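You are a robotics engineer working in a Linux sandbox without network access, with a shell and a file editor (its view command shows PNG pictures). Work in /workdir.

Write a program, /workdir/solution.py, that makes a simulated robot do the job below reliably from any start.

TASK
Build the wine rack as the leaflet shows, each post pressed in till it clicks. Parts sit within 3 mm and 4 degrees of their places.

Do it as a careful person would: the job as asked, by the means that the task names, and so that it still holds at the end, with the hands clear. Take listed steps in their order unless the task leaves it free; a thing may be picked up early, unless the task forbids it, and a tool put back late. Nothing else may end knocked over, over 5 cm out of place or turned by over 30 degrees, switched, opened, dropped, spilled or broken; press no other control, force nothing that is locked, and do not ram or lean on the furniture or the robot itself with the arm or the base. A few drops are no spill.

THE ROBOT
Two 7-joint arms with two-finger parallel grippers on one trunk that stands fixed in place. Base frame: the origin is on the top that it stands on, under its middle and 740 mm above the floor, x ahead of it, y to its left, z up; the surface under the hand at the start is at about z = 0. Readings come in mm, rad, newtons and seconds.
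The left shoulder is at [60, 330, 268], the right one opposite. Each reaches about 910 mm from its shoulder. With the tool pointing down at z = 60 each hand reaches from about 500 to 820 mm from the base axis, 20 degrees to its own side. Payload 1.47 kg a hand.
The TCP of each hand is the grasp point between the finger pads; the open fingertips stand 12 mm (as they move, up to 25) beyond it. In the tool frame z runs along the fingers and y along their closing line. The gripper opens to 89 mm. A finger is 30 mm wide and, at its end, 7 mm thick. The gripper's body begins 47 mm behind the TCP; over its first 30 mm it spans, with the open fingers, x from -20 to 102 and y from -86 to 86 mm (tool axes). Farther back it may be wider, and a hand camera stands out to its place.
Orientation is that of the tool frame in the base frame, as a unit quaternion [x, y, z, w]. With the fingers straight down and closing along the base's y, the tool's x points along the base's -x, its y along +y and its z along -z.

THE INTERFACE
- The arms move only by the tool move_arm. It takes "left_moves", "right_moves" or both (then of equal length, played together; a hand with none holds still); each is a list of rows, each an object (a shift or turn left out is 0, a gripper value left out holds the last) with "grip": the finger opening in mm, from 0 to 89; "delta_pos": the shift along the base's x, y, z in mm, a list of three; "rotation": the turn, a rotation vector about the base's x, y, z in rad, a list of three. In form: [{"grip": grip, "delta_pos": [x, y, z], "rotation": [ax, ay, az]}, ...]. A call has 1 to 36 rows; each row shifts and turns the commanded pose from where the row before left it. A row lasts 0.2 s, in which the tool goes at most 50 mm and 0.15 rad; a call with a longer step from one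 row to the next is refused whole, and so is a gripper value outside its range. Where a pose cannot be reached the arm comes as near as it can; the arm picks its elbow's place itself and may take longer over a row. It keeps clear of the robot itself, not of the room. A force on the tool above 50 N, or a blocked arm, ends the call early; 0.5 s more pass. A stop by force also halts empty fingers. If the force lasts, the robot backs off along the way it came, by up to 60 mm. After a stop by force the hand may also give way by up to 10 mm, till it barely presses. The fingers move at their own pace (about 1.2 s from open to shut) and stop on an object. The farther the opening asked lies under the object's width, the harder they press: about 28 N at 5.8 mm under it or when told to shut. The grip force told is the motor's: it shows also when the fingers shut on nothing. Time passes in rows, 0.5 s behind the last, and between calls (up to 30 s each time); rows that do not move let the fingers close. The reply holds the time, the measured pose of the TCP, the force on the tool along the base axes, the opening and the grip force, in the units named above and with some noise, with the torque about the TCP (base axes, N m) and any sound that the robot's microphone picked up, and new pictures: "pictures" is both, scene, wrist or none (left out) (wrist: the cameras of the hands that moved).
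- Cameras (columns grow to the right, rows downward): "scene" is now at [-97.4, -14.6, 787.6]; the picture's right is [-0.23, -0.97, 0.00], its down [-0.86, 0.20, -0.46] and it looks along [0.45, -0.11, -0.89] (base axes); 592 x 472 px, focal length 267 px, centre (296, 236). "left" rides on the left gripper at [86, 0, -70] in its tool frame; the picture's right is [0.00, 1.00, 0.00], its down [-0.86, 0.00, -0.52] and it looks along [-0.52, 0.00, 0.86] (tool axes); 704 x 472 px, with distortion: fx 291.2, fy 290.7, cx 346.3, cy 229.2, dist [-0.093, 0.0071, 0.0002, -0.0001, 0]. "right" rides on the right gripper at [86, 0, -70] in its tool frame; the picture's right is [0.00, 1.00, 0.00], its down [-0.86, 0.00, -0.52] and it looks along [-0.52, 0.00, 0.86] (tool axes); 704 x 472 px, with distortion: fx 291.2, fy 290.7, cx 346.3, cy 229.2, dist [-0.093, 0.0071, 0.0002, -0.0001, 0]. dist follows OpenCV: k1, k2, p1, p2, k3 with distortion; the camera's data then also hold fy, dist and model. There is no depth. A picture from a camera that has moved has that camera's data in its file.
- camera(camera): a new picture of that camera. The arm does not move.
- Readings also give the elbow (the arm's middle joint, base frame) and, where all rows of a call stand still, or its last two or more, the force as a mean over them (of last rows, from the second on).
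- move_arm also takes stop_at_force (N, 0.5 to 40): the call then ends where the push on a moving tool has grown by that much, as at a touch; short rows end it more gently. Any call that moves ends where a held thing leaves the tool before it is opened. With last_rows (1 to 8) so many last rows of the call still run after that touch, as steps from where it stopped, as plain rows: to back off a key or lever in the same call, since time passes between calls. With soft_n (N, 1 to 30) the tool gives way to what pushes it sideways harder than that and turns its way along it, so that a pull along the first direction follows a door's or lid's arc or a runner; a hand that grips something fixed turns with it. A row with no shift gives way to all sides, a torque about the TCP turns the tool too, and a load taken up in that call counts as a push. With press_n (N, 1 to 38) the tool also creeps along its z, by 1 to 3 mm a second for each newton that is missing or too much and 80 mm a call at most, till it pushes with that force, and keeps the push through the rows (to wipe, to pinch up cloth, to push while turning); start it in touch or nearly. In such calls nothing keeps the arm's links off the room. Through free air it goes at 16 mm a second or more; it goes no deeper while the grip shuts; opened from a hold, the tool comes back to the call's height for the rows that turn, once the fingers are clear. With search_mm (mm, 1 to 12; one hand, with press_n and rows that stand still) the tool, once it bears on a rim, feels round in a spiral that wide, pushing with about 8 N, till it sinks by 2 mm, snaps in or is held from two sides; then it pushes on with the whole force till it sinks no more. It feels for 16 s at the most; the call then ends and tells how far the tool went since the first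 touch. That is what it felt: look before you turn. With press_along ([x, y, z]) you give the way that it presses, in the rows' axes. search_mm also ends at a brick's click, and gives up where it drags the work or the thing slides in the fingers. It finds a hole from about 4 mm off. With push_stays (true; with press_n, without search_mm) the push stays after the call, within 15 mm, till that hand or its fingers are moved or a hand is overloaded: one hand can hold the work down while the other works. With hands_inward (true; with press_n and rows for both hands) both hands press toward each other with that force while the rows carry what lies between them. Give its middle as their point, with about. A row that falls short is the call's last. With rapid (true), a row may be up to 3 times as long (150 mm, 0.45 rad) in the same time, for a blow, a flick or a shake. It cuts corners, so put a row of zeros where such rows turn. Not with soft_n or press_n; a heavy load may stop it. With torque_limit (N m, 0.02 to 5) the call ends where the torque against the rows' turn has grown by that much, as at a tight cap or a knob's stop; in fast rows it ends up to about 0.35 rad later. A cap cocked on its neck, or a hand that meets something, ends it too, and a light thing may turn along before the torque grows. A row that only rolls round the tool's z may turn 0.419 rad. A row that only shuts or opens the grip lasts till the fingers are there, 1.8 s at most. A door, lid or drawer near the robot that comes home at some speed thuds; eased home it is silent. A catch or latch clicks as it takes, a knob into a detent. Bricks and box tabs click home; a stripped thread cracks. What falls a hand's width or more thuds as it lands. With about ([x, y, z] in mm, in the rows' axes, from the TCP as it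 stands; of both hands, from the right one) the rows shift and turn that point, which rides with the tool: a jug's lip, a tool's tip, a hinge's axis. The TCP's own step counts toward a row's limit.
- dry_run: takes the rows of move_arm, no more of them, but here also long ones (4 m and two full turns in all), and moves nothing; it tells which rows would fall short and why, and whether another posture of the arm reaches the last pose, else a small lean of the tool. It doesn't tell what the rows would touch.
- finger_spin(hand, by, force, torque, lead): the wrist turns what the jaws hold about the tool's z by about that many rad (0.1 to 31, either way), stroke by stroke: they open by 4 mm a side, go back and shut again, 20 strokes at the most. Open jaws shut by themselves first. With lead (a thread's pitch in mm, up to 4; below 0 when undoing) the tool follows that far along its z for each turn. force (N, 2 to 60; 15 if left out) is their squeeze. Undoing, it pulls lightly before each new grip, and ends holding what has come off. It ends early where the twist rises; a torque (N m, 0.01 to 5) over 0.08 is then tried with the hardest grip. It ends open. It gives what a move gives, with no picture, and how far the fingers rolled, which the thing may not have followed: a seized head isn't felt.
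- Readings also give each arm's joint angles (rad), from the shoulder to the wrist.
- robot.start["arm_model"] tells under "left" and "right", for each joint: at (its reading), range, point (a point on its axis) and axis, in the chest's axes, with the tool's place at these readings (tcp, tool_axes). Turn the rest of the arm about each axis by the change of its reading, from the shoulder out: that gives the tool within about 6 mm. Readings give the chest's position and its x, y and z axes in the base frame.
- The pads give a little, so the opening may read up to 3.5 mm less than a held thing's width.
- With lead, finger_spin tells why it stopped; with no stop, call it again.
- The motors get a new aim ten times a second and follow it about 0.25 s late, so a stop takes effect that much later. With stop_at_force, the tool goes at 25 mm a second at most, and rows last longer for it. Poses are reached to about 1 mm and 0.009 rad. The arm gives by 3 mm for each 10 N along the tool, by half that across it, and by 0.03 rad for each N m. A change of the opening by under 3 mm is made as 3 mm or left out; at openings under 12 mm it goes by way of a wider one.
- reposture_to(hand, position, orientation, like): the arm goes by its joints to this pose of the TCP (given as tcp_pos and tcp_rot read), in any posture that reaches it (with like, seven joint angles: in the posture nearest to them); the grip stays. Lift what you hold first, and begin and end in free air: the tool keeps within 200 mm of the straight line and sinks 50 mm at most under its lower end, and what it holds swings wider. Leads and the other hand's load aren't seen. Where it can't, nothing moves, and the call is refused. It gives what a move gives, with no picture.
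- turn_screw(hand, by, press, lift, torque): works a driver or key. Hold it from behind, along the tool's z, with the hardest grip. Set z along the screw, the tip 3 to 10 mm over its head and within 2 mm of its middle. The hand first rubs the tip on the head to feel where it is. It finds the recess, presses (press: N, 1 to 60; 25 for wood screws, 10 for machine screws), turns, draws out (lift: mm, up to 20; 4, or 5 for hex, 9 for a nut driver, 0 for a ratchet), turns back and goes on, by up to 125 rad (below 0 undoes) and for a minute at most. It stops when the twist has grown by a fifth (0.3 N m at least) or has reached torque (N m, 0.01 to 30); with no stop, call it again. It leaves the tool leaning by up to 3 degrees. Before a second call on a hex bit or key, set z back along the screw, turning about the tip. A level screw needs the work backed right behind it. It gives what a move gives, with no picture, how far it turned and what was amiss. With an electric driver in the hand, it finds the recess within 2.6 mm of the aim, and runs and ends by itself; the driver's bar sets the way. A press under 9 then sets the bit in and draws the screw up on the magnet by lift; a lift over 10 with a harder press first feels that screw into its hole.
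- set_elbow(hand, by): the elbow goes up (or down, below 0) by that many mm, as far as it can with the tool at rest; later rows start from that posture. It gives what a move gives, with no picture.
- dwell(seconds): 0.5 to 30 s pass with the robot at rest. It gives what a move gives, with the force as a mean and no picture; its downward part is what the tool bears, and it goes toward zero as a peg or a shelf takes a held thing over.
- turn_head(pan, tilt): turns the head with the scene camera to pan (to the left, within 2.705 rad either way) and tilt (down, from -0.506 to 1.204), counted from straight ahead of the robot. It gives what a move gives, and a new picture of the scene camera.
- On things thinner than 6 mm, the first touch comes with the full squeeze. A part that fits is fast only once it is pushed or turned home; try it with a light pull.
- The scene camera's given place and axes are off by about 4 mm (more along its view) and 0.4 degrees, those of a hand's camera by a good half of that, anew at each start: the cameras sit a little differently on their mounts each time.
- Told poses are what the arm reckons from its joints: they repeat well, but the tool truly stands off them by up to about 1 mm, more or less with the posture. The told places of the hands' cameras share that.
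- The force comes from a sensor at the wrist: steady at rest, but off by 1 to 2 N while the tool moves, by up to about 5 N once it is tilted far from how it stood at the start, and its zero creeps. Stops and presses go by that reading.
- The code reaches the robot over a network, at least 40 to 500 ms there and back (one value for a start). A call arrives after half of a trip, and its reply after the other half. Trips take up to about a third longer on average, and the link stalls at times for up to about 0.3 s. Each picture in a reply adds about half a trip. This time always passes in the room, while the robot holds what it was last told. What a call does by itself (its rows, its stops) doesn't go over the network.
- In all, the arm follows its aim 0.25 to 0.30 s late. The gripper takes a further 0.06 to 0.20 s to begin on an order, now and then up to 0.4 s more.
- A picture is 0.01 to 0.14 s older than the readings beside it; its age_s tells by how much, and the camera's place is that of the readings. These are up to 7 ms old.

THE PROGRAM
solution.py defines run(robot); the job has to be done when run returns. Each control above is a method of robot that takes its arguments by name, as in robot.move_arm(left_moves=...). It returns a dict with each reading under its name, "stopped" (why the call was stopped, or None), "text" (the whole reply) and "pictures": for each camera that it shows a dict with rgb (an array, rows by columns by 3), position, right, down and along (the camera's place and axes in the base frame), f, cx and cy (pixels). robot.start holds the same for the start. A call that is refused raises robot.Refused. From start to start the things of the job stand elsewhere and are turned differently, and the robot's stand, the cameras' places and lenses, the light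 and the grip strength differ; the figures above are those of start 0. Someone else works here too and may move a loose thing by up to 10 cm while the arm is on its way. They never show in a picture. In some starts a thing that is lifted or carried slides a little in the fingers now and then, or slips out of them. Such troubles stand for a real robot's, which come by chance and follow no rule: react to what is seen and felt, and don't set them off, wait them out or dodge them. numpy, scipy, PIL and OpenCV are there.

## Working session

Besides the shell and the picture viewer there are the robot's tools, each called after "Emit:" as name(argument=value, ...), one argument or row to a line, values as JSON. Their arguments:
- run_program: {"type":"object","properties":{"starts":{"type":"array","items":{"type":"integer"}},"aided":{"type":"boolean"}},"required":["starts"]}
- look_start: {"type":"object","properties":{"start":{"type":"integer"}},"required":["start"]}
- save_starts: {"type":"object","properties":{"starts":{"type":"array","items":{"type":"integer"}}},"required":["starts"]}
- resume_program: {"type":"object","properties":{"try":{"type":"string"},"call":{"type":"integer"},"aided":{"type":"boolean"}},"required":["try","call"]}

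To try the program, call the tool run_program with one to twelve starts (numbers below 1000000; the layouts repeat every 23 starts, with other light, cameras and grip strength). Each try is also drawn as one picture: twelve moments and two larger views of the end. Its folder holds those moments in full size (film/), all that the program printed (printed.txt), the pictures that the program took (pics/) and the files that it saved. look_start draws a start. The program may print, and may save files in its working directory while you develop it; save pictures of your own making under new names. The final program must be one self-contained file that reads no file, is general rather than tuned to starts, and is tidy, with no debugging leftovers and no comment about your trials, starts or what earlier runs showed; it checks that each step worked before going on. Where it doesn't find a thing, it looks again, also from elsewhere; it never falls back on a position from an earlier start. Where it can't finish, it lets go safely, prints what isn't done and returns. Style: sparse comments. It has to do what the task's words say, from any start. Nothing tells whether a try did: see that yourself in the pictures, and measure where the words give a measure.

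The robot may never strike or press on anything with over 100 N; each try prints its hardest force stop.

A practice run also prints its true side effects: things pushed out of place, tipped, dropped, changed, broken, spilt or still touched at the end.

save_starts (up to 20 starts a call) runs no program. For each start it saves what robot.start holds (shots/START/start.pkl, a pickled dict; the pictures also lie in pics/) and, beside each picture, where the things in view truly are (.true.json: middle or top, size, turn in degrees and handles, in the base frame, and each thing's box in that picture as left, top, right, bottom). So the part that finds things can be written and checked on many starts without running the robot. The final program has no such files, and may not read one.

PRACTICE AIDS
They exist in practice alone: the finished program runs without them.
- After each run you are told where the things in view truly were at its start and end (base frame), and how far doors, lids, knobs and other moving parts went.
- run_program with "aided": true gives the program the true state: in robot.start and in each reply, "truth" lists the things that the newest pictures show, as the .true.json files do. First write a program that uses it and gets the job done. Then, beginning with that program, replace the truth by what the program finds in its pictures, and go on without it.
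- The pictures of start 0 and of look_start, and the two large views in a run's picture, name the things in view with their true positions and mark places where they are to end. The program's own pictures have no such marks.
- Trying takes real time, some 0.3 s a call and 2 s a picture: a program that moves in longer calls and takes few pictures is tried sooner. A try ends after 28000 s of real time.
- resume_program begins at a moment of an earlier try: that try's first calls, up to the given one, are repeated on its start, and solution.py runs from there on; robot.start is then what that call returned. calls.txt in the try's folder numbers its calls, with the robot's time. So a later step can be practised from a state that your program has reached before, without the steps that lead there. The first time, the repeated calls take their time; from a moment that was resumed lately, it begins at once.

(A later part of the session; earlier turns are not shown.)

```bash
cd /workdir; cat src/i_build.py
```

```text
from h_plan import *  # DEV


# ---------------------------------------------------------------- building

FEET = {"post": [[0, 0, -POST_BODY / 2]], "top bar": [[-PEG_Y, 0, -2], [PEG_Y, 0, -2]],
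        **{kind: [[-PEG_X, 0, -RAIL_HEIGHT / 2], [PEG_X, 0, -RAIL_HEIGHT / 2]] for kind in RAILS}}
HELD_FAST, HELD_LOOSELY = ([0.7, 0.4, 0.15], [0.002, 0.002, 0.003]), ([0.8, 0.4, 5], [0.006, 0.12, 0.006])
ASTRAY = ([5, 0.4, 5], [0.006, 0.12, 0.006])
TOP_TIER = 13
WHOLE_RACK = span((-126, 126), (-81, 81), (0, 265))[None]
SETTLED = stiffness([1, 1, 0.05], [5e-4, 5e-4, 0.01])


def leaflet_steps():
    """Each part's kind and its pose on the base, in the order of building."""
    steps = []
    for tier in range(3):
        floor = 4 + tier * TIER
        steps += [(kind, frame([0, s * PEG_Y, floor + RAIL_HEIGHT / 2])) for s, kind in zip(SIGNS, RAILS)]
        if tier < 2:
            steps += [("post", frame([e * PEG_X, s * PEG_Y, floor + RAIL_HEIGHT + POST_BODY / 2])) for e in SIGNS for s in SIGNS]
    return steps + [("top bar", frame([e * PEG_X, 0, floor + RAIL_HEIGHT + 2]) @ turn(EZ, np.pi / 2)) for e in SIGNS]


def seated(kind, pose, seat):
    """Whether a part in this pose stands upright with its feet in their seats."""
    feet, seats = apply(pose, FEET[kind]), apply(seat, FEET[kind])
    off = min(feet - seats, feet[::-1] - seats, key=np.linalg.norm)
    return np.linalg.norm(off[:, :2], axis=1).max() < 4 and off[:, 2].max() < 5 and pose[2, 2] > math.cos(0.07)


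class Builder(Planner):
    def __init__(self, robot):
        super().__init__(robot)
        self.steps, self.silent_posts = [("base", np.eye(4))] + leaflet_steps(), 0

    def bearers(self, number):
        """For each foot of a step's part: where it belongs on the base, and the step that put in what bears it."""
        kind, place = self.steps[number]
        return [(foot, next(k for k in reversed(range(number)) if
                            (np.abs(apply(inverse(self.steps[k][1]), foot))[:2] < SHAPES[self.steps[k][0]].half[:2]).all()))
                for foot in apply(place, FEET[kind])]

    def seat(self, number):
        """Where a step's part comes to rest, given how the parts under it stand."""
        base, (kind, place) = self.rack[0].pose, self.steps[number]
        feet = np.array([apply(base, foot) for foot, _ in self.bearers(number)])
        found = np.array([apply(self.rack[k].pose @ inverse(self.steps[k][1]), foot) for foot, k in self.bearers(number)])
        angle = angle_about(EZ, feet[-1] - feet[0], found[-1] - found[0]) if len(feet) > 1 else 0.0
        share = 0.5 if kind in RAILS else 1.0  # a rail has play, so it is drawn toward its proper place
        return twisted(base @ place, share * np.r_[(found - feet).mean(0)[:2], 0, angle * EZ])

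    def pick(self, part, hold):
        arm = hold.arm
        self.park(self.other(arm))
        self.grip(arm, hold.opening)
        self.travel(arm, hold.posture)
        grasp, out, start = inverse(part.pose) @ hold.tool, way_out(hold.tool), part.pose
        above = max(highest(part.solids).max() + 10 - lowest(placed(hold.tool, gripper_solids(hold.opening))).min(), 20)
        for height in (HOVER, above):
            self.reach(arm, shifted(part.pose @ grasp, height * out), within=4)
            self.check_surroundings(part, self.look(arm))
            if np.linalg.norm(part.position - start[:3, 3]) > 25:
                raise Setback(f"the {part.kind} has moved")
        tool = part.pose @ grasp
        if elbow_room(tool[None], closing_hand(hold.grasp.width, hold.opening), self.obstacles(arm, [part]))[0] < 1:
            raise Setback(f"there is no room for the fingers at the {part.kind}")
        if gap_between(arm.aim, shifted(tool, above * out))[0] > 1.5:
            self.reach(arm, shifted(tool, above * out))
        if self.move(arm, tool, 10, stop_at_force=6):
            self.lose(part)
            raise Setback(f"the fingers met something at the {part.kind}")
        if gap_between(arm.pose, tool)[0] > 1.5:
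            self.reach(arm, tool)
        self.close_on(arm, part, hold, tool)
        self.move(arm, shifted(tool, 20 * out), 8)
        self.move(arm, shifted(tool, HOVER * out), 25)
        self.see_in_hand(arm, self.look(arm))

    def close_on(self, arm, part, hold, tool):
        self.grip(arm, 0)
        if not -4 < arm.opening - hold.grasp.width < 3:
            self.grip(arm, hold.opening)
            if not self.other(arm).held:
                self.lose(part)
            raise Setback(f"the fingers missed the {part.kind}")
        shift, spin = step_between(np.eye(4), inverse(tool) @ arm.pose)
        arm.take(part, hold.grasp._replace(pose=hold.grasp.pose @ frame(shift * [1, 0, 1]) @ turn(EY, spin[1])))

    def check_surroundings(self, part, view):
        for other in self.loose():
            close = clearance(other.solids[None], placed(view.tool, span((-40, 40), (-50, 50), (0, 140))[None]), 60)[0] < 60
            if (other is part or close) and not self.confirm(other, [view]):
                self.lose(other)
                raise Setback(f"a {other.kind} is not where it was")

    def see_in_hand(self, arm, view):
        """Finds how the held part sits in the fingers, in case it has slid."""
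        part, screens, axes = arm.held, self.screens(arm.held), view.tool[:3, :3]

        def fitted(start, freedom, reach):
            return Fit(part.shape, view.tool @ start @ inverse(arm.grasp.pose), [view], screens, stiffness(*freedom, axes), reach)

        def merit(fit):
            return fit.support * min(fit.seen / 35, 1)

        fast = fitted(np.eye(4), HELD_FAST, (2.0, 1.2, 0.8))
        fits = [fitted(np.eye(4), HELD_LOOSELY, (5.0, 3.0, 1.5, 0.8))]
        if max(merit(fast), merit(fits[0])) < 0.7:
            fits += [fitted(frame([x, 0, z]) @ turn(EY, angle), ASTRAY, (6.0, 3.0, 1.5, 0.8))
                     for x in (0, -10, 10) for z in (-9, 0, 9) for angle in (0, -0.12, 0.12, -0.3, 0.3)]
        slid = max(fits, key=merit)
        report("    in hand", show(inverse(view.tool) @ fast.pose @ arm.grasp.pose), fast.support, show(inverse(view.tool) @ slid.pose @ arm.grasp.pose), slid.support, slid.seen)  # DEV
        if max(merit(fast), merit(slid)) < 0.45:
            raise Setback(f"the {part.kind} can't be made out in the hand")
        if merit(slid) > merit(fast) + 0.08:
            report("    SLID")  # DEV
            arm.take(part, arm.grasp._replace(pose=inverse(slid.pose) @ view.tool))
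        else:
            arm.take(part, arm.grasp, inverse(view.tool) @ fast.pose)

    def hand_over(self, giver, seat):
        part, taker = giver.held, self.other(giver)
        self.park(taker)
        meeting = self.plan_meeting(giver, part, giver.grasp, seat)
        if not meeting:
            raise Setback(f"the {part.kind} can't be passed to the other hand")
        give, take = meeting
        self.travel(giver, give.posture)
        self.reach(giver, give.tool, within=4)
        self.see_in_hand(giver, self.look(giver))
        self.grip(taker, take.opening)
        self.travel(taker, take.posture)
        tool = part.pose @ take.grasp.pose
        self.reach(taker, tool @ frame(-50 * EZ), within=2)
        if self.move(taker, tool, 10, stop_at_force=6):
            raise Setback("the hands met")
        self.close_on(taker, part, take, tool)
        giver.held = None
        self.grip(giver, give.opening)
        self.move(giver, giver.aim @ frame(-70 * EZ), 20)
        self.park(giver)
        self.see_in_hand(taker, self.look(taker))

    def take_aim(self, arm, number):
        """Looks at the held part and at what is to bear it."""
        view = self.look(arm)
        self.see_in_hand(arm, view)
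        if not self.follow_rack([view]):
            self.rack_in_doubt = True
            raise Setback("the rack is not where it was")
        for k in {k for _, k in self.bearers(number)} - {0}:
            bearer = self.rack[k]
            fit = Fit(bearer.shape, bearer.pose, [view], self.screens(bearer), SETTLED, (2.0, 1.0))
            report("    bearer", k, fit.pose[:3, 3] - bearer.position, fit.support, fit.seen)  # DEV
            if fit.seen > 25 and fit.support > LIKELY:
                bearer.pose = fit.pose

    def put_in(self, hold, number):
        """Lowers the held part into its seat and lets go."""
        arm, part = hold.arm, hold.arm.held
        twist = inverse(self.seat(number)) @ hold.tool @ inverse(arm.grasp.pose)

        def tool(height):
            return shifted(self.seat(number) @ twist @ inverse(arm.in_hand), height * EZ)

        def height():
            return arm.pose[2, 3] - tool(0)[2, 3]

        def note(word):  # DEV
            report("    " + word, show(inverse(tool(0)) @ arm.pose), arm.force, self.sounds, self.text[:1] if "since" in str(self.text) else "")  # DEV

        self.travel(arm, hold.posture)
        for above in (60, PEG_LENGTH + 9):
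            self.reach(arm, tool(above), within=4)
            self.take_aim(arm, number)
        self.reach(arm, tool(PEG_LENGTH + 3))
        self.move(arm, tool(-14), 3, stop_at_force=12)
        note("down")  # DEV
        for _ in FEET[part.kind]:  # a search may find one foot's hole only
            if 3.5 < height() < PEG_LENGTH + 3:
                self.rows(arm, [{}] * 3, press_n=14, search_mm=3, press_along=[0, 0, -1])
                note("search")  # DEV
        if not -10 < height() < 6:
            arm.shun(hold.posture)
            raise Setback(f"the {part.kind} didn't go in")
        if part.kind not in RAILS:
            self.bear_down(arm, (20, 26))
            note("pressed")  # DEV
        part.pose = self.seat(number)
        self.let_go(arm, hold.opening)

    def bear_down(self, arm, forces):
        """Pushes straight down from a touch, with each of these forces in turn till something clicks."""
        touch, asked = arm.pose, 0.0
        for force in forces:
            if not self.clicked():
                asked += force - (arm.force[2] if asked else 0)
                self.move(arm, twisted(touch, arm.give(-asked * EZ)), 2)
                report("      bear", force, asked, np.concatenate(step_between(touch, arm.pose)), arm.force, self.sounds)  # DEV
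        if asked:
            self.move(arm, arm.pose, 10)

    def let_go(self, arm, opening):
        arm.held = None
        self.grip(arm, opening)
        self.move(arm, shifted(arm.pose, 90 * way_out(arm.pose)), 30)

    def set_down(self, arm):
        """Puts what the hand holds on a free spot of the table."""
        part, (low, high) = arm.held, self.table[:, 1]
        self.park(self.other(arm))
        axes = [frame(spot, rot) for spot in lattice(np.arange(220, 520, 45), np.arange(low + 140, high - 140, 45), [0])
                for rot in attitudes(8, (0, 90) if part.kind == "post" else (0,))]
        poses = np.array([pose for axis in axes for pose in resting_poses(part.kind, axis)])
        poses = poses[(poses @ arm.grasp.pose)[:, 2, 2] < -0.4]
        room = clearance(placed(poses, part.shape.solids), np.concatenate([self.solids(), self.scenery]), 60)
        merit = room - np.linalg.norm(poses[:, :3, 3] - part.position, axis=1) / 30
        holds = ((self.hold(arm, part.kind, poses[k], arm.grasp), merit[k]) for k in np.argsort(-merit)[:min(120, (room > 8).sum())])
        holds = list(itertools.islice((pair for pair in holds if pair[0]), 20))
        if not holds:
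            raise Setback(f"there is no place to put the {part.kind} down")
        hold, _ = min(holds, key=lambda pair: pair[0].cost - pair[1] / 12)
        self.travel(arm, hold.posture)
        self.reach(arm, shifted(hold.tool, 15 * EZ), within=3)
        self.move(arm, shifted(hold.tool, -20 * EZ), 3, stop_at_force=4)
        part.prior = LOOSE
        self.let_go(arm, hold.opening)

    def press_on(self, part, foot, forces):
        """Presses with shut fingertips on the top of the part, over one of its feet."""
        spot = frame([foot[0], foot[1], part.shape.half[2]])
        for pitch in (0, 0.25, -0.25):
            grasp = Grasp(turn(EY, pitch) @ DOWNWARD @ frame(-fingertip(0) * EZ), 0, 0)
            holds = [self.hold(arm, "post", part.pose @ spot, grasp, [part]) for arm in self.arms]
            hold = min(filter(None, holds), key=lambda hold: hold.cost + 5 * hold.arm.is_parked(), default=None)
            if hold:
                break
        else:
            raise Setback(f"the top of the {part.kind} is out of reach")
        arm = hold.arm
        self.park(self.other(arm))
        self.travel(arm, hold.posture)
        self.grip(arm, 0)
        self.reach(arm, shifted(hold.tool, 18 * EZ))
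        touched = self.move(arm, shifted(hold.tool, -10 * EZ), 3, stop_at_force=4)
        report("    thumb", show(inverse(hold.tool) @ arm.pose), arm.force, self.sounds)  # DEV
        if touched:
            self.bear_down(arm, forces)
        self.move(arm, shifted(hold.tool, 70 * EZ), 30)
        self.grip(arm, 44)
        if not touched:
            self.lose(part)
            raise Setback(f"the {part.kind} is not where it was put")

    def sits(self, part, number):
        """Looks whether the part is in its seat, from more sides if one look leaves a doubt."""
        views = [self.look(min(self.arms, key=Arm.is_parked))]
        for last in (False, True):
            self.follow_rack(views)
            seat, screens = self.seat(number), self.screens(part)
            snug = Fit(part.shape, seat, views, screens, SETTLED, (2.0, 1.0))
            free = Fit(part.shape, seat, views, screens, stiffness(4, 0.05))
            report("    sits", show(inverse(self.rack[0].pose @ self.steps[number][1]) @ free.pose), free.support, snug.support, free.seen)  # DEV
            if snug.support > max(free.support - 0.05, CERTAIN) or free.support > CERTAIN and seated(part.kind, free.pose, seat):
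                part.pose = snug.pose
                return True
            views += [] if last else self.views_round(seat[:3, 3])
        return False

    def fetch(self, kind, parts, seat):
        choice = self.plan_fetch(parts, seat)
        if not choice:
            raise Setback(f"no {kind} can be reached")
        part, hold = choice
        report("  pick", hold.arm.name, show(part.pose), "grasp", show(hold.grasp.pose @ DOWNWARD), hold.opening, hold.cost)  # DEV
        self.grudges.update({part: 1, (part, hold.arm): 0.5, (part, hold.arm, id(hold.grasp)): 1.5})
        self.sounds = []
        self.pick(part, hold)
        return hold.arm

    def bring(self, parts, number):
        """Gets one of these parts into the step's seat, going on with the one in hand if there is one."""
        kind = self.steps[number][0]
        arm = self.busy_arm() or self.fetch(kind, parts, self.seat(number))
        part, hold = arm.held, self.seat_hold(arm, kind, self.seat(number), arm.grasp)
        if not hold:
            self.hand_over(arm, self.seat(number))
            arm = self.other(arm)
            hold = self.seat_hold(arm, kind, self.seat(number), arm.grasp)
        if not hold:
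            raise Setback(f"the {kind} can't be seated as it is held")
        self.park(self.other(arm))
        self.put_in(hold, number)
        if not (kind == "post" and self.clicked() or self.sits(part, number)):
            self.lose(part)
            raise Setback(f"the {kind} doesn't sit")
        return part

    def clicked(self):
        return "snap" in self.sounds

    def add(self, number):
        kind = self.steps[number][0]
        parts = [part for part in self.loose() if part.kind == kind and self.suits(part, number)]
        there = [part for part in parts if seated(kind, part.pose, self.seat(number))]
        part = there[0] if there else self.bring(parts, number)
        if kind == "top bar":
            for foot in FEET[kind]:
                self.press_on(part, foot, (20,))
        if kind != "post" or self.fasten(part, number):
            self.rack[number] = part

    def fasten(self, post, number):
        """Presses a post till it clicks; False if its rail proves to be the one without catches."""
        rail = self.rack[self.bearers(number)[0][1]]
        for _ in range(2):
            if not self.clicked():
                self.press_on(post, FEET["post"][0], (26, 34, 39, 43))
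        if self.clicked():
            rail.catches = True
        elif rail.catches or any(other.kind == rail.kind and other.catches is False for other in self.parts):
            self.silent_posts += 1
        else:
            report("PLAIN", rail.kind)  # DEV
            rail.catches = False
        return rail.catches is not False

    def suits(self, part, number):
        return part.catches is not False or number >= TOP_TIER

    def next_step(self):
        """The first step still to do, passing over the posts of a rail that has to come off again."""
        return next(number for number in range(1, len(self.steps)) if number not in self.rack
                    and all(k in self.rack and self.suits(self.rack[k], k) for _, k in self.bearers(number)))

    def advance(self):
        """Takes the next step. A rail in which no post clicks is rid of its post, put aside and kept for the top."""
        self.search()
        if not self.rack:
            raise Setback("the base is not to be seen")
        for arm in self.arms:
            arm.rest_turn = REST_TURNS[arm.hub_room(REST_TURNS, placed(self.rack[0].pose, WHOLE_RACK)).argmax()]
        for number, part in list(self.rack.items()):
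            load = np.concatenate([NO_SOLIDS] + [other.solids for other in self.loose()])
            if not self.suits(part, number) and not self.busy_arm() and clearance(part.solids[None], load)[0] > 3:
                del self.rack[number]
        number = self.next_step()
        report("STEP", number, self.steps[number][0], "call", CALLS[0])  # DEV
        spares = [part for part in self.loose() if self.on_rack(part) and not self.suits(part, number)]
        arm = self.busy_arm()
        if arm and not self.suits(arm.held, number):
            self.set_down(arm)
        elif spares and not arm:
            self.set_down(self.fetch(spares[0].kind, spares[:1], spares[0].pose))
        else:
            self.add(number)

    def withdraw(self):
        for arm in self.arms:
            if arm.pose[2, 3] < 340:
                self.move(arm, shifted(arm.pose, min(80, 380 - arm.pose[2, 3]) * way_out(arm.pose)), 25)

    def persist(self, action, attempts=8):
        """Tries an action till it works; a part that keeps failing is put down to be taken afresh."""
        for attempt in range(attempts):
            try:
                if attempt:
                    self.withdraw()
                if attempt in (3, 6) and self.busy_arm():
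                    self.set_down(self.busy_arm())
                action()
                return None
            except (Setback, self.robot.Refused) as setback:
                report("SETBACK", setback)  # DEV
                trouble = setback
        return trouble

    def clear_away(self):
        for arm in self.arms:
            if arm.held:
                self.set_down(arm)
        for arm in sorted(self.arms, key=Arm.is_parked):
            self.park(arm)

    def build(self):
        trouble = self.persist(self.survey, attempts=3)
        while not trouble and len(self.rack) < len(self.steps):
            trouble = self.persist(self.advance)
        if trouble:
            left = collections.Counter(kind for number, (kind, _) in enumerate(self.steps) if number and number not in self.rack)
            print(f"Not done, as {trouble}. Still to be put in:", ", ".join(f"{n} x {kind}" for kind, n in left.items()))
            self.withdraw()
        if self.persist(self.clear_away, attempts=3):
            print("Not done: the hands could not be taken back to their rest.")
        elif self.silent_posts:
            print(f"Not done: {self.silent_posts} of the posts stand in their holes but did not click.")
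        elif not trouble:
            print("The wine rack is built.")


def run(robot):
    Builder(robot).build()
```

```bash
cd /workdir; cat src/h_plan.py src/f_rig.py
```

```text
from g_lookout import *  # DEV


# ---------------------------------------------------------------- choosing parts, hands and grasps

HOVER = 110.0
DOWNWARD = turn(EY, np.pi)
Grasp = collections.namedtuple("Grasp", "pose width cost")
Hold = collections.namedtuple("Hold", "arm grasp tool opening posture cost")


@functools.cache
def symmetries(kind):
    count = 12 if kind == "post" else 2
    return np.array([turn(EZ, 2 * np.pi * k / count) for k in range(count)])


@functools.cache
def grasps(kind):
    """Tool poses in the part's frame, but for its symmetries, the handiest first."""
    found = []
    if kind == "post":
        for (height, extra), pitch in itertools.product(((20, 0), (8, 1), (-20, 2)), range(-180, 180, 15)):
            for back in (0, 19) if 25 < abs(pitch) < 155 else (0,):
                pose = frame(height * EZ) @ turn(EY, math.radians(pitch)) @ DOWNWARD @ frame(-back * EZ)
                found.append(Grasp(pose, WIDTH, extra + abs(pitch) / 9 + (pitch > 0) / 4 + back / 40))
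    else:
        height, middle = (18.0, 7) if kind == "top bar" else (RAIL_HEIGHT, 0)
        alongs = (0, 25, -25, 45, -45) if kind == "top bar" else (0, 25, -25, 55, -55, 90, -90)
        for along, roll, pitch in itertools.product(alongs, range(4), (0, 15, -15, 30, -30, 45, -45, 60, -60)):
            width, depth = (height, WIDTH) if roll % 2 else (WIDTH, height)
            for short in (-3, 6, 11) if kind == "top bar" else (6, 13):
                angle = math.radians(pitch)
                centre = depth / 2 - short - 25 * math.cos(angle) - 15 * abs(math.sin(angle))
                pose = (frame([along, 0, middle]) @ turn(EX, roll * np.pi / 2) @ frame(-centre * EZ)
                        @ turn(EY, angle) @ DOWNWARD)
                found.append(Grasp(pose, width, (along / 40) ** 2 + abs(pitch) / 15 + short / 8 + (depth - short < 10) + 0.5))
    own, usable = SHAPES[kind].solids, []
    for grasp in found:
        before_camera = clearance(placed(grasp.pose, box(EYE, [1, 1, 1])[None])[None], own, 45)[0]
        if before_camera > 25 and clearance(placed(grasp.pose, gripper_solids(grasp.width + 3))[None], own)[0] > 0.5:
            usable.append(grasp._replace(cost=grasp.cost + (45 - before_camera) / 5))
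    return sorted(usable, key=lambda grasp: grasp.cost)


def way_out(tool):
    """Upward as far as that goes without a finger crossing the part."""
    return unit(EZ - tool[..., :3, 1] * tool[..., 2, 1, None])


def closing_hand(width, opening):
    return np.concatenate([gripper_solids(opening), gripper_solids(width)[:6]])


def elbow_room(tools, hand, obstacles):
    """The least gap round the hand on its way down to each of these poses."""
    room, out = np.full(len(tools), 10.0), way_out(tools)
    for height in (0, 25, 55, HOVER):
        open_ = room > 0
        moved = tools[open_]
        moved[:, :3, 3] += height * out[open_]
        room[open_] = np.minimum(room[open_], clearance(placed(moved, hand), obstacles, 10))
    return room


class Planner(Lookout):
    def __init__(self, robot):
        super().__init__(robot)
        self.grudges = collections.Counter()

    def hold(self, arm, kind, pose, grasp, without=(), tilt=0.65):
        """The cheapest way for this hand to be at this grasp of a part in this pose, if there is one."""
        tools = pose @ symmetries(kind) @ grasp.pose
        tools = tools[(tools[:, 2, 2] < 0.1) & (np.abs(tools[:, 2, 1]) < tilt)]
        if not len(tools):
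            return None
        obstacles = self.obstacles(arm, without, parked=True)
        costs, openings = np.full(len(tools), np.inf), np.zeros(len(tools))
        for spare in (22, 13, 7):
            todo = costs > (22 - spare) / 10
            room = elbow_room(tools[todo], closing_hand(grasp.width, grasp.width + spare), obstacles)
            cost = np.full(len(tools), np.inf)
            cost[todo] = np.where(room > 2.5, (10 - room) / 6 + (22 - spare) / 10, np.inf)
            openings[cost < costs], costs = grasp.width + spare, np.minimum(cost, costs)
        holds = []
        for tool, opening, cost in zip(tools, openings, costs):
            if np.isfinite(cost):
                path = [shifted(tool, height * way_out(tool)) for height in np.linspace(HOVER, 0, 4)]
                posture, effort = arm.stance(path, gripper_solids(opening), obstacles)
                if posture is not None:
                    holds.append(Hold(arm, grasp, tool, opening, posture, cost + effort))
        return min(holds, key=lambda hold: hold.cost, default=None)

    def seat_hold(self, arm, kind, seat, grasp, without=()):
        return self.hold(arm, kind, seat, grasp, without, tilt=0.12)

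    def preference(self, part, arm):
        """Parts that hem in a rail come first."""
        rails = [rail.solids for rail in self.loose() if rail.kind in RAILS and rail is not part]
        hems = 70 - clearance(part.solids[None], np.concatenate([NO_SOLIDS, *rails]), 70)[0]
        return self.grudges[part, arm] - hems / 15 + 1.5 * (not self.other(arm).is_parked())

    def turn_of(self, part):
        """What lies on the rack is taken first; of each kind of rail the outermost is kept for the top."""
        middle = np.mean([other.first_seen[1] for other in self.parts])
        peers = [other for other in self.parts if other.kind == part.kind]
        outermost = max(peers, key=lambda other: (other.catches is False, abs(other.first_seen[1] - middle)))
        return self.grudges[part] // 3 + (part.kind in RAILS and part is outermost) - 3 * self.on_rack(part)

    def plan_fetch(self, parts, seat):
        """One of these parts and a hold on it from which it can be seated, directly or by way of the other hand."""
        for _, group in itertools.groupby(sorted(parts, key=self.turn_of), self.turn_of):
            group = list(group)
            liking = {(part, arm): self.preference(part, arm) for part in group for arm in self.arms}
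            choice = self.plan_direct(group[0].kind, seat, group, liking) or self.plan_relay(group[0].kind, seat, group, liking)
            if choice:
                return choice
        return None

    def plan_direct(self, kind, seat, parts, liking):
        best, least = None, np.inf
        for grasp, arm in itertools.product(grasps(kind), self.arms):
            takers = [part for part in parts if grasp.cost + liking[part, arm] + 3 < least]
            put = takers and self.seat_hold(arm, kind, seat, grasp, parts)
            for part in takers if put else ():
                cost = grasp.cost + liking[part, arm] + put.cost + self.grudges[part, arm, id(grasp)]
                take = cost + 1.5 < least and self.hold(arm, kind, part.pose, grasp, [part])
                if take and cost + take.cost < least:
                    best, least = (part, take), cost + take.cost
        return best

    def plan_relay(self, kind, seat, parts, liking):
        takes = []
        for grasp in grasps(kind):
            off_middle = abs(grasp.pose[:3, 3] @ (EZ if kind == "post" else EX))
            for part, arm in liking if off_middle > 15 and len(takes) < 12 else ():
                take = self.hold(arm, kind, part.pose, grasp, [part])
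                if take:
                    takes.append((take.cost + grasp.cost / 2 + liking[part, arm] + self.grudges[part, arm, id(grasp)], part, take))
        for _, part, take in sorted(takes, key=lambda option: option[0]):
            if self.plan_meeting(take.arm, part, take.grasp, seat):
                return part, take
        return None

    def plan_meeting(self, giver, part, given, seat):
        """Holds in mid-air for both hands, the taker's being one from which the part can be seated."""
        taker, kind, tries = self.other(giver), part.kind, 0
        giving = np.concatenate([placed(given.pose @ frame(-back * EZ), closing_hand(given.width, given.width + 22))
                                 for back in (0, 30)])
        for grasp in grasps(kind):
            poses = symmetries(kind) @ grasp.pose
            hand = closing_hand(grasp.width, grasp.width + 22)
            room = np.min([clearance(placed(poses @ frame(-back * EZ), hand), giving, 12) for back in (0, 30, 70)], 0)
            if room.max() < 6 or not self.seat_hold(taker, kind, seat, grasp, [part]):
                continue
            for pose in poses[room >= 6][np.argsort(-room[room >= 6])[:3]]:
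                meeting = self.meeting_place(giver, part, given, Grasp(pose, grasp.width, grasp.cost))
                if meeting:
                    return meeting
            tries += 1
            if tries > 5:
                break
        return None

    def meeting_place(self, giver, part, given, taken):
        arms, both = (giver, self.other(giver)), (given, taken)
        turns = Rotation.random(600, random_state=self.random).as_matrix()
        fit = sum((turns @ grasp.pose[:3, 2]) @ [0.2, -arm.side, -0.5] for arm, grasp in zip(arms, both))
        spots = lattice([280, 380, 470], np.arange(-280, 281, 70), [200, 290, 400])
        near_rack = np.maximum(330 - np.linalg.norm((spots - self.rack[0].position)[:, :2], axis=1), 0)
        spot_costs = near_rack / 60 + spots[:, 2] / 150 + np.abs(spots[:, 1]) / 250
        options = sorted((spot_cost - 2 * fit[k], tuple(spot), k) for spot, spot_cost in zip(spots, spot_costs)
                         for k in np.argsort(-fit)[:10])
        obstacles = [np.concatenate([self.obstacles(arm, [part], parked=True), grown(self.other(arm).sweep, 25), slab_below(FLOOR + 30)])
                     for arm in arms]
        meetings = []
        for cost, spot, k in options[:300]:
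            pose, holds = frame(spot, turns[k]), []
            for arm, grasp, around in zip(arms, both, obstacles):
                path = pose @ grasp.pose @ np.array([frame(-back * EZ) for back in (70, 35, 0)])
                hand = gripper_solids(grasp.width + 22)
                if clearance(np.concatenate([placed(path, hand), placed(np.array([pose] * 3), part.shape.solids)], 1), around).min() < 25:
                    break
                posture, effort = arm.stance(path, hand, around)
                if posture is None:
                    break
                holds.append(Hold(arm, grasp, path[-1], grasp.width + 22, posture, effort))
            if len(holds) == 2 and clearance(giver.solids(holds[0].posture)[None, :12], arms[1].solids(holds[1].posture))[0] >= 30:
                meetings.append((cost + holds[0].cost + holds[1].cost, holds))
            if len(meetings) == 8:
                break
        return min(meetings, key=lambda meeting: meeting[0])[1] if meetings else None
from e_arm import *  # DEV


# ---------------------------------------------------------------- the robot and what it knows of the table

class Setback(Exception):
    """A step did not go as planned."""


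FLOOR = 45.0
UNSURVEYED = np.array([span((530, 1200), (-900, 900), (0, 420)), slab_below(150)[0]])


class Rig:
    def __init__(self, robot):
        self.robot = robot
        self.arms = [Arm(name, robot.start) for name in HANDS]
        self.parts, self.scenery = [], UNSURVEYED
        self.random = np.random.default_rng(0)
        self.sounds, self.lost, self.clues = [], [], []
        self.rack_in_doubt = self.fell_short = False

    def lose(self, part):
        if part in self.parts:
            self.parts.remove(part)
            self.lost.append(part)
            self.clues.append(part.position)

    def other(self, arm):
        return self.arms[arm is self.arms[0]]

    def busy_arm(self):
        return next((arm for arm in self.arms if arm.held), None)

    def solids(self, without=()):
        """The solids of all parts that no hand holds."""
        skip = [*without, *(arm.held for arm in self.arms)]
        return np.concatenate([NO_SOLIDS] + [part.solids for part in self.parts if part not in skip])

    def obstacles(self, arm, without=(), parked=False):
        return np.concatenate([self.solids(without), self.scenery, POLE, slab_below(0), self.other(arm).berth(parked)])

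    def call(self, control, **arguments):
        reply = getattr(self.robot, control)(**arguments)
        trace(control, arguments, reply)  # DEV
        self.text = [l for l in reply["text"].split("\n") if not l.startswith(("left_", "right_", "chest", "head", "clock", "left joints", "right joints"))]  # DEV
        self.listen(reply)
        self.fell_short = "out of reach" in reply["text"]
        for arm in self.arms:
            arm.read(reply)
            if reply["stopped"] or self.fell_short or "press_n" in arguments:
                arm.aim, arm.landings = arm.pose, 1
        for arm in self.arms:
            if arm.held and arm.opening < 14:
                part, arm.held, self.rack_in_doubt = arm.held, None, True
                self.lose(part)
                raise Setback(f"the {part.kind} slipped out of the {arm.name} hand")
        if reply["stopped"] and (control == "reposture_to" or "blocked" in reply["stopped"]):
            self.rack_in_doubt = True
            raise Setback("an arm met something on its way")
        return reply

    def listen(self, reply):
        self.sounds += [line[6:].strip() for line in reply["text"].splitlines() if line.startswith("heard:")]

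    def rows(self, arm, rows, **options):
        return self.call("move_arm", **{arm.name + "_moves": rows}, **options)

    def move(self, arm, goal, pace=40.0, **options):
        """A straight move of the tool at `pace` mm a row; tells whether a touch stopped it."""
        shift, spin = step_between(arm.aim, goal)
        count = min(math.ceil(max(np.linalg.norm(shift) / pace, np.linalg.norm(spin) / 0.12, 1)), 36)
        arm.aim = goal
        reply = self.rows(arm, [{"delta_pos": (shift / count).tolist(), "rotation": (spin / count).tolist()}] * count, **options)
        if not reply["stopped"] and not self.fell_short and np.linalg.norm(arm.force) < 7:
            arm.landed(goal)
        return bool(reply["stopped"])

    def reach(self, arm, goal, pace=25.0, within=1.0):
        """A straight move through free air that has to arrive."""
        for _ in range(4):
            if self.move(arm, goal, pace) or self.fell_short:
                arm.shun(arm.q)
                raise Setback(f"the {arm.name} arm was held up")
            shift, spin = gap_between(arm.pose, goal)
            if shift < within and spin < within / 80:
                return
        if gap_between(arm.pose, goal)[0] > within + 2:
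            raise Setback(f"the {arm.name} arm fell short")

    def grip(self, arm, opening):
        self.rows(arm, [{"grip": float(opening)}])

    def swing(self, arm, via):
        """Follows one straight line in joint space; tells whether the robot kept to it."""
        while True:
            step = arm.stride(via)
            pose = arm.kin.forward(step)
            try:
                self.call("reposture_to", hand=arm.name, position=pose[:3, 3].tolist(), like=step.tolist(),
                          orientation=Rotation.from_matrix(pose[:3, :3]).as_quat().tolist())
            except self.robot.Refused as refusal:
                report("   REFUSED", show(pose), step, arm.q, refusal)  # DEV
                return False
            arm.landings = 2
            arm.landed(pose)
            if np.abs(arm.q - step).max() > 0.3:
                return False
            if np.allclose(step, via):
                return True

    def find_way(self, arm, posture):
        """Takes the arm by its joints to the posture, around everything that is known; tells whether it got there."""
        groups = [np.concatenate([self.solids(), self.scenery, POLE, slab_below(0)]), self.other(arm).berth(), slab_below(FLOOR)]
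        for attempt in range(6):
            way = arm.route(posture, groups, self.random, direct=attempt in (0, 1))
            if way is None:
                break
            if all(self.swing(arm, via) for via in way):
                return True
            if gap_between(arm.pose, arm.kin.forward(posture))[0] < 5 and np.abs(arm.q - posture).max() < 0.6:
                return True
        arm.shun(posture)
        return False

    def travel(self, arm, posture):
        if not self.find_way(arm, posture):
            raise Setback(f"the {arm.name} arm found no free way")

    def go_to(self, arm, poses):
        """Travels to the handiest of these tool poses; tells whether any was in reach."""
        obstacles, hand = self.obstacles(arm), arm.hand()
        poses = np.array(poses)
        poses = poses[clearance(placed(poses, hand), obstacles) > 15]
        stances = [arm.stance([pose], hand, obstacles) for pose in poses]
        posture, cost = min(stances, key=lambda stance: stance[1], default=(None, np.inf))
        return posture is not None and self.find_way(arm, posture)

    def park(self, arm):
        if not arm.is_parked():
            self.travel(arm, arm.rest())

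    def look(self, arm):
        reply = self.robot.camera(camera=arm.name)
        self.listen(reply)
        picture = reply["pictures"][arm.name]
        view = View(picture, arm.lens, arm.pose, arm.opening)
        view.blockers = np.concatenate([arm.solids()[:11], self.other(arm).solids(), POLE])
        keep_picture(self, arm, picture, view, reply)  # DEV
        return view
```

```bash
cd /workdir; cat src/g_lookout.py; cat src/z_dev.py
```

```text
from f_rig import *  # DEV


# ---------------------------------------------------------------- keeping track of the parts

STOCK = {"base": 1, "holder": 2, "neck rail": 3, "bottle rail": 3, "top bar": 2, "post": 8}
STATIONS = [(330, 150, -90, 0.3), (240, 110, 180, 0.3), (470, 200, 180, 0.45),
            (430, 540, -150, 0.45), (300, 660, -90, 0.4), (130, 600, 180, 0.35)]
MORE_STATIONS = [(420, 60, 0, 0.3), (400, 340, 90, 0.3), (250, 560, 0, 0.3), (0, 620, -90, 0.3), (130, 130, -135, 0.2)]
LIKELY, CERTAIN = 0.5, 0.65
UPRIGHT = stiffness([20, 20, 1.5], [2e-4, 2e-4, 0.3])
EYE = np.array([86.0, 0, -70])


def camera_at(eye, yaw, lean):
    pose = tool_down(eye, yaw, lean)
    return shifted(pose, -pose[:3, :3] @ EYE)


def learn_whites(views):
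    for lens in {view.lens for view in views}:
        colours = np.concatenate([view.table_colours() for view in views if view.lens is lens])
        for tolerance in (0.15, 0.05, 0.02):
            tone = tones(colours, np.median(colours, 0))
            colours = colours[(np.abs(tone[:, 1:]) < tolerance).all(1)]
        lens.white = np.median(colours, 0)


def stocked_holder(pose, views):
    """A holder and its posts, the way round in which the views show them."""
    ways = [[Part("holder", way)] + [Part("post", way @ frame([x, 0, 42])) for x in HOLDER_SOCKETS]
            for way in (pose, pose @ frame([0, 56, 0]) @ turn(EZ, np.pi))]
    return max(ways, key=lambda parts: sum(tint(post.shape, post.pose, views, NO_SOLIDS) for post in parts[1:]))


def guesses(kind, cloud, random):
    """Axes along which a stray part may lie, with the credit each needs: the likeliest patches, then beside them."""
    axes = []
    while len(axes) < 4 and (axis := locate(kind, cloud, random, leaning=True)) is not None:
        axes.append(axis)
        yield axis, LIKELY
    along = SHAPES[kind].half.max() / 3
    for offset, axis in itertools.product([(along, 0, 0), (-along, 0, 0), (0, 9, 0), (0, -9, 0)], axes[:3]):
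        yield axis @ frame(offset), CERTAIN


class Lookout(Rig):
    def __init__(self, robot):
        super().__init__(robot)
        self.rack, self.table = {}, ANYWHERE

    def loose(self):
        taken = [*self.rack.values(), *(arm.held for arm in self.arms)]
        return [part for part in self.parts if part not in taken and part.kind != "holder"]

    def on_rack(self, part):
        local = apply(inverse(self.rack[0].pose), part.position)
        return local[2] > 8 and (np.abs(local[:2]) < SHAPES["base"].half[:2]).all()

    def missing(self):
        return [kind for kind, count in STOCK.items() for _ in range(count - sum(p.kind == kind for p in self.parts))]

    def screens(self, *parts):
        """What may hide these parts from a camera."""
        return np.concatenate([NO_SOLIDS] + [grown(part.solids, -0.5) for part in self.parts if part not in parts])

    def tour(self, stations):
        views = []
        for arm in (arm for arm in self.arms if not arm.held):
            self.park(self.other(arm))
            self.grip(arm, 89)
            for x, y, yaw, lean in stations:
                for height in (400, 520):
                    if self.go_to(arm, [camera_at([x, arm.side * y, height], arm.side * math.radians(yaw), lean)]):
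                        views.append(self.look(arm))
                        break
        return views

    def views_round(self, spot):
        views = []
        for arm in sorted(self.arms, key=lambda arm: -arm.side * spot[1]):
            if arm.held or len(views) > 2:
                continue
            self.park(self.other(arm))
            self.grip(arm, 89)
            for bearing in np.arange(4) * np.pi / 2:
                poses = [camera_at([spot[0] - reach * math.cos(yaw), spot[1] - reach * math.sin(yaw), height], yaw, lean)
                         for yaw in bearing + np.array([-0.4, 0, 0.4])
                         for reach, height, lean in ((140, 340, -0.1), (120, 470, 0.1))]
                if self.go_to(arm, poses):
                    views.append(self.look(arm))
        return views

    def survey(self):
        for arm in self.arms:
            self.move(arm, tool_down([min(arm.pose[0, 3], 400), arm.pose[1, 3], 330], 0))
        self.take_stock(self.tour(STATIONS))
        self.search()

    def take_stock(self, views):
        learn_whites(views)
        ground = Cloud(views, [-150, -950, 0], [950, 950, 0])
        self.table = find_table(ground)
        leaflet = find_leaflet(ground, self.table, self.random)
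        cloud = Cloud(views, [*self.table[0], 10], [*self.table[1], 25], leaflet_solids(leaflet), self.table)
        self.parts, axes = [], {}
        for kind in self.missing()[:-STOCK["post"]]:
            axis = locate(kind, cloud, self.random)
            if axis is None:
                continue
            fit, _ = identify(kind, axis, views, self.screens())
            if kind == "holder":
                self.parts += stocked_holder(fit.pose, views)
            else:
                self.parts.append(Part(kind, fit.pose, fit.prior))
                axes[self.parts[-1]] = axis
        calibrate(self.parts, views, self.screens)
        for part in list(self.parts):
            if part in axes:
                fit, score = identify(part.kind, axes[part], views, self.screens(part))
            else:
                near = best_views(views, part.pose, self.screens(part))
                fit = Fit(part.shape, part.pose, near, self.screens(part))
                score = credit(part.shape, fit, near, self.screens(part))
            part.pose, part.prior = fit.pose, fit.prior
            part.score = score  # DEV
            if score < CERTAIN and part.kind != "holder":
                self.lose(part)
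        calibrate(self.parts, views, self.screens)
        self.rack = {0: part for part in self.parts if part.kind == "base"}
        beyond = span((self.table[1, 0], 1500), (-1500, 1500), (0, 330))
        self.scenery = np.concatenate([leaflet_solids(leaflet, views, self.screens()), [beyond]])

    def search(self):
        """Looks for what is missing: where it was last known to be, then all over the table."""
        if self.rack and self.rack_in_doubt:
            self.search_round(self.rack[0].position)
        while self.missing() and self.clues:
            self.search_round(self.clues.pop(0))
        self.clues = []
        if self.missing():
            self.review(self.tour(STATIONS + MORE_STATIONS), *self.table, 85)

    def search_round(self, spot):
        low, high = np.maximum(spot[:2] - 240, self.table[0]), np.minimum(spot[:2] + 240, self.table[1])
        self.review(self.views_round(spot), low, high, 80 + max([30] + [part.position[2] for part in self.rack.values()]))

    def review(self, views, low, high, top):
        """Checks the known parts between two corners, and takes in what else lies there."""
        if not views:
            return
        if self.rack:
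            self.rack_in_doubt = not (self.follow_rack(best_views(views, self.rack[0].pose, NO_SOLIDS)) or self.find_rack(views))
        for part in self.loose():
            if (part.position[:2] > low).all() and (part.position[:2] < high).all() and not self.confirm(part, views):
                self.lose(part)
        known = np.concatenate([self.solids(), self.scenery[:-1]])
        cloud = Cloud(views, [*low, 5], [*high, top], known, self.table)
        for kind in self.missing():
            for axis, needed in guesses(kind, cloud, self.random):
                fit, score = identify(kind, axis, views, self.screens(), leaning=True)
                if score > needed and sunk(SHAPES[kind], fit.pose, self.solids()) < 6:
                    self.take_in(kind, fit)
                    break

    def take_in(self, kind, fit):
        """Adds a part that has turned up, as the nearest lost one of its kind if there is one."""
        part = min((part for part in self.lost if part.kind == kind),
                   key=lambda part: gap_between(part.pose, fit.pose)[0], default=Part(kind, fit.pose))
        part.pose, part.prior = fit.pose, fit.prior
        self.lost = [other for other in self.lost if other is not part]
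        self.parts.append(part)
        if kind == "base":
            self.rack = {0: part}

    def confirm(self, part, views):
        """Refines a loose part's pose; False if the views ought to show it and don't."""
        screens = self.screens(part)
        views = best_views(views, part.pose, screens)
        fit = Fit(part.shape, part.pose, views, screens, part.prior)
        if fit.seen < 40:
            return True
        if fit.support < 0.75:
            fit = fit_sliding(part.shape, part.pose, views, screens, part.prior)
        score = credit(part.shape, fit, views, screens)
        report("    confirm", part.kind, show(fit.pose), fit.pose[:3, 3] - part.position, fit.support, score, fit.seen)  # DEV
        if score > LIKELY:
            shift, spin = step_between(part.pose, fit.pose)
            roll = part.pose[:3, 2] * (part.pose[:3, 2] @ spin) * (part.kind == "post")
            part.pose = twisted(part.pose, np.r_[shift, spin - roll])
        return score > LIKELY

    def follow_rack(self, views, start=None):
        """Moves what is built, as one piece, to where the views show it; False if they don't."""
        origin, built = self.rack[0].pose, list(self.rack.values())
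        shape = joined([part.shape for part in built], [inverse(origin) @ part.pose for part in built])
        guess = resting_poses("base", origin if start is None else start)[0]
        fit = Fit(shape, guess, views, self.screens(*built), UPRIGHT, (4.0, 2.0, 1.0))
        if fit.support < CERTAIN:
            wider = Fit(shape, guess, views, self.screens(*built), UPRIGHT, (14.0, *WIDE_REACH))
            fit = max(fit, wider, key=lambda fit: fit.support)
        report("    rack", fit.pose[:3, 3] - origin[:3, 3], np.degrees(heading(inverse(origin) @ fit.pose)), fit.support, fit.seen)  # DEV
        if fit.seen < 40:
            return start is None
        if fit.support > LIKELY:
            for part in built + [part for part in self.loose() if self.on_rack(part)]:
                part.pose = fit.pose @ inverse(origin) @ part.pose
        return fit.support > LIKELY

    def find_rack(self, views):
        """Finds the rack again after it was shifted."""
        origin = self.rack[0].pose
        cloud = Cloud(views, [*(origin[:2, 3] - 280), 15], [*(origin[:2, 3] + 280), 15], NO_SOLIDS, self.table)
        axis = locate("base", cloud, self.random)
        if axis is None:
            return False
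        way = resting_poses("base", axis)[0]
        way = way if way[:3, 0] @ origin[:3, 0] > 0 else way @ turn(EZ, np.pi)
        return any(self.follow_rack(views, way @ frame([x, y, 0])) for x in (0, -18, 18) for y in (0, -18, 18))
import pickle, time  # DEV
np.set_printoptions(precision=2, suppress=True, linewidth=200)  # DEV
SHOTS, CALLS, T0, TRACE = [], [0], time.time(), open("trace.txt", "w")  # DEV


def trace(control, arguments, reply):  # DEV
    CALLS[0] += 1  # DEV
    h = arguments.get("hand") or ("left" if "left_moves" in arguments else "right")  # DEV
    rows = arguments.get(h + "_moves", [])  # DEV
    opts = {k: v for k, v in arguments.items() if k not in ("hand", "position", "orientation", "like", "left_moves", "right_moves")}  # DEV
    extra = [l for l in reply["text"].split("\n") if not l.startswith(("left_", "right_", "chest", "head", "clock", "left joints", "right joints"))]  # DEV
    what = "rep dq %.2f" % np.abs(np.array(arguments["like"]) - reply[h + "_joint angles"]).max() if "like" in arguments else "%d rows %s %s" % (len(rows), np.round(np.sum([r.get("delta_pos", [0, 0, 0]) for r in rows], 0), 1), rows[0].get("grip", "") if rows else "")  # DEV
    TRACE.write("   #%d t=%.0f/%.0f %s %s %s -> %s F%s w%.1f %s" % (CALLS[0], reply["clock"], time.time() - T0, h, what, opts or "", reply[h + "_tcp_pos"], reply[h + "_force"], reply[h + "_gripper_width"], extra or "") + "\n"); TRACE.flush()  # DEV


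def keep_picture(rig, arm, picture, view, reply):  # DEV
    CALLS[0] += 1  # DEV
    meta = {k: v for k, v in picture.items() if k != "rgb"}  # DEV
    view.number = CALLS[0]  # DEV
    SHOTS.append(dict(n=CALLS[0], truth=reply.get("truth"), hand=arm.name, meta=meta, pose=arm.pose, opening=arm.opening, blockers=view.blockers, error=arm.lens.error, parts=[(p.kind, p.pose, p is arm.held) for p in rig.parts]))  # DEV
    pickle.dump(SHOTS, open("shots.pkl", "wb"))  # DEV


def show(T):  # DEV
    return np.r_[T[:3, 3], np.degrees(Rotation.from_matrix(T[:3, :3]).as_euler("ZYX"))]  # DEV


def report(*words):  # DEV
    TRACE.write(" ".join(str(round(w, 2) if isinstance(w, float) else w) for w in words) + "\n"); TRACE.flush()  # DEV
```

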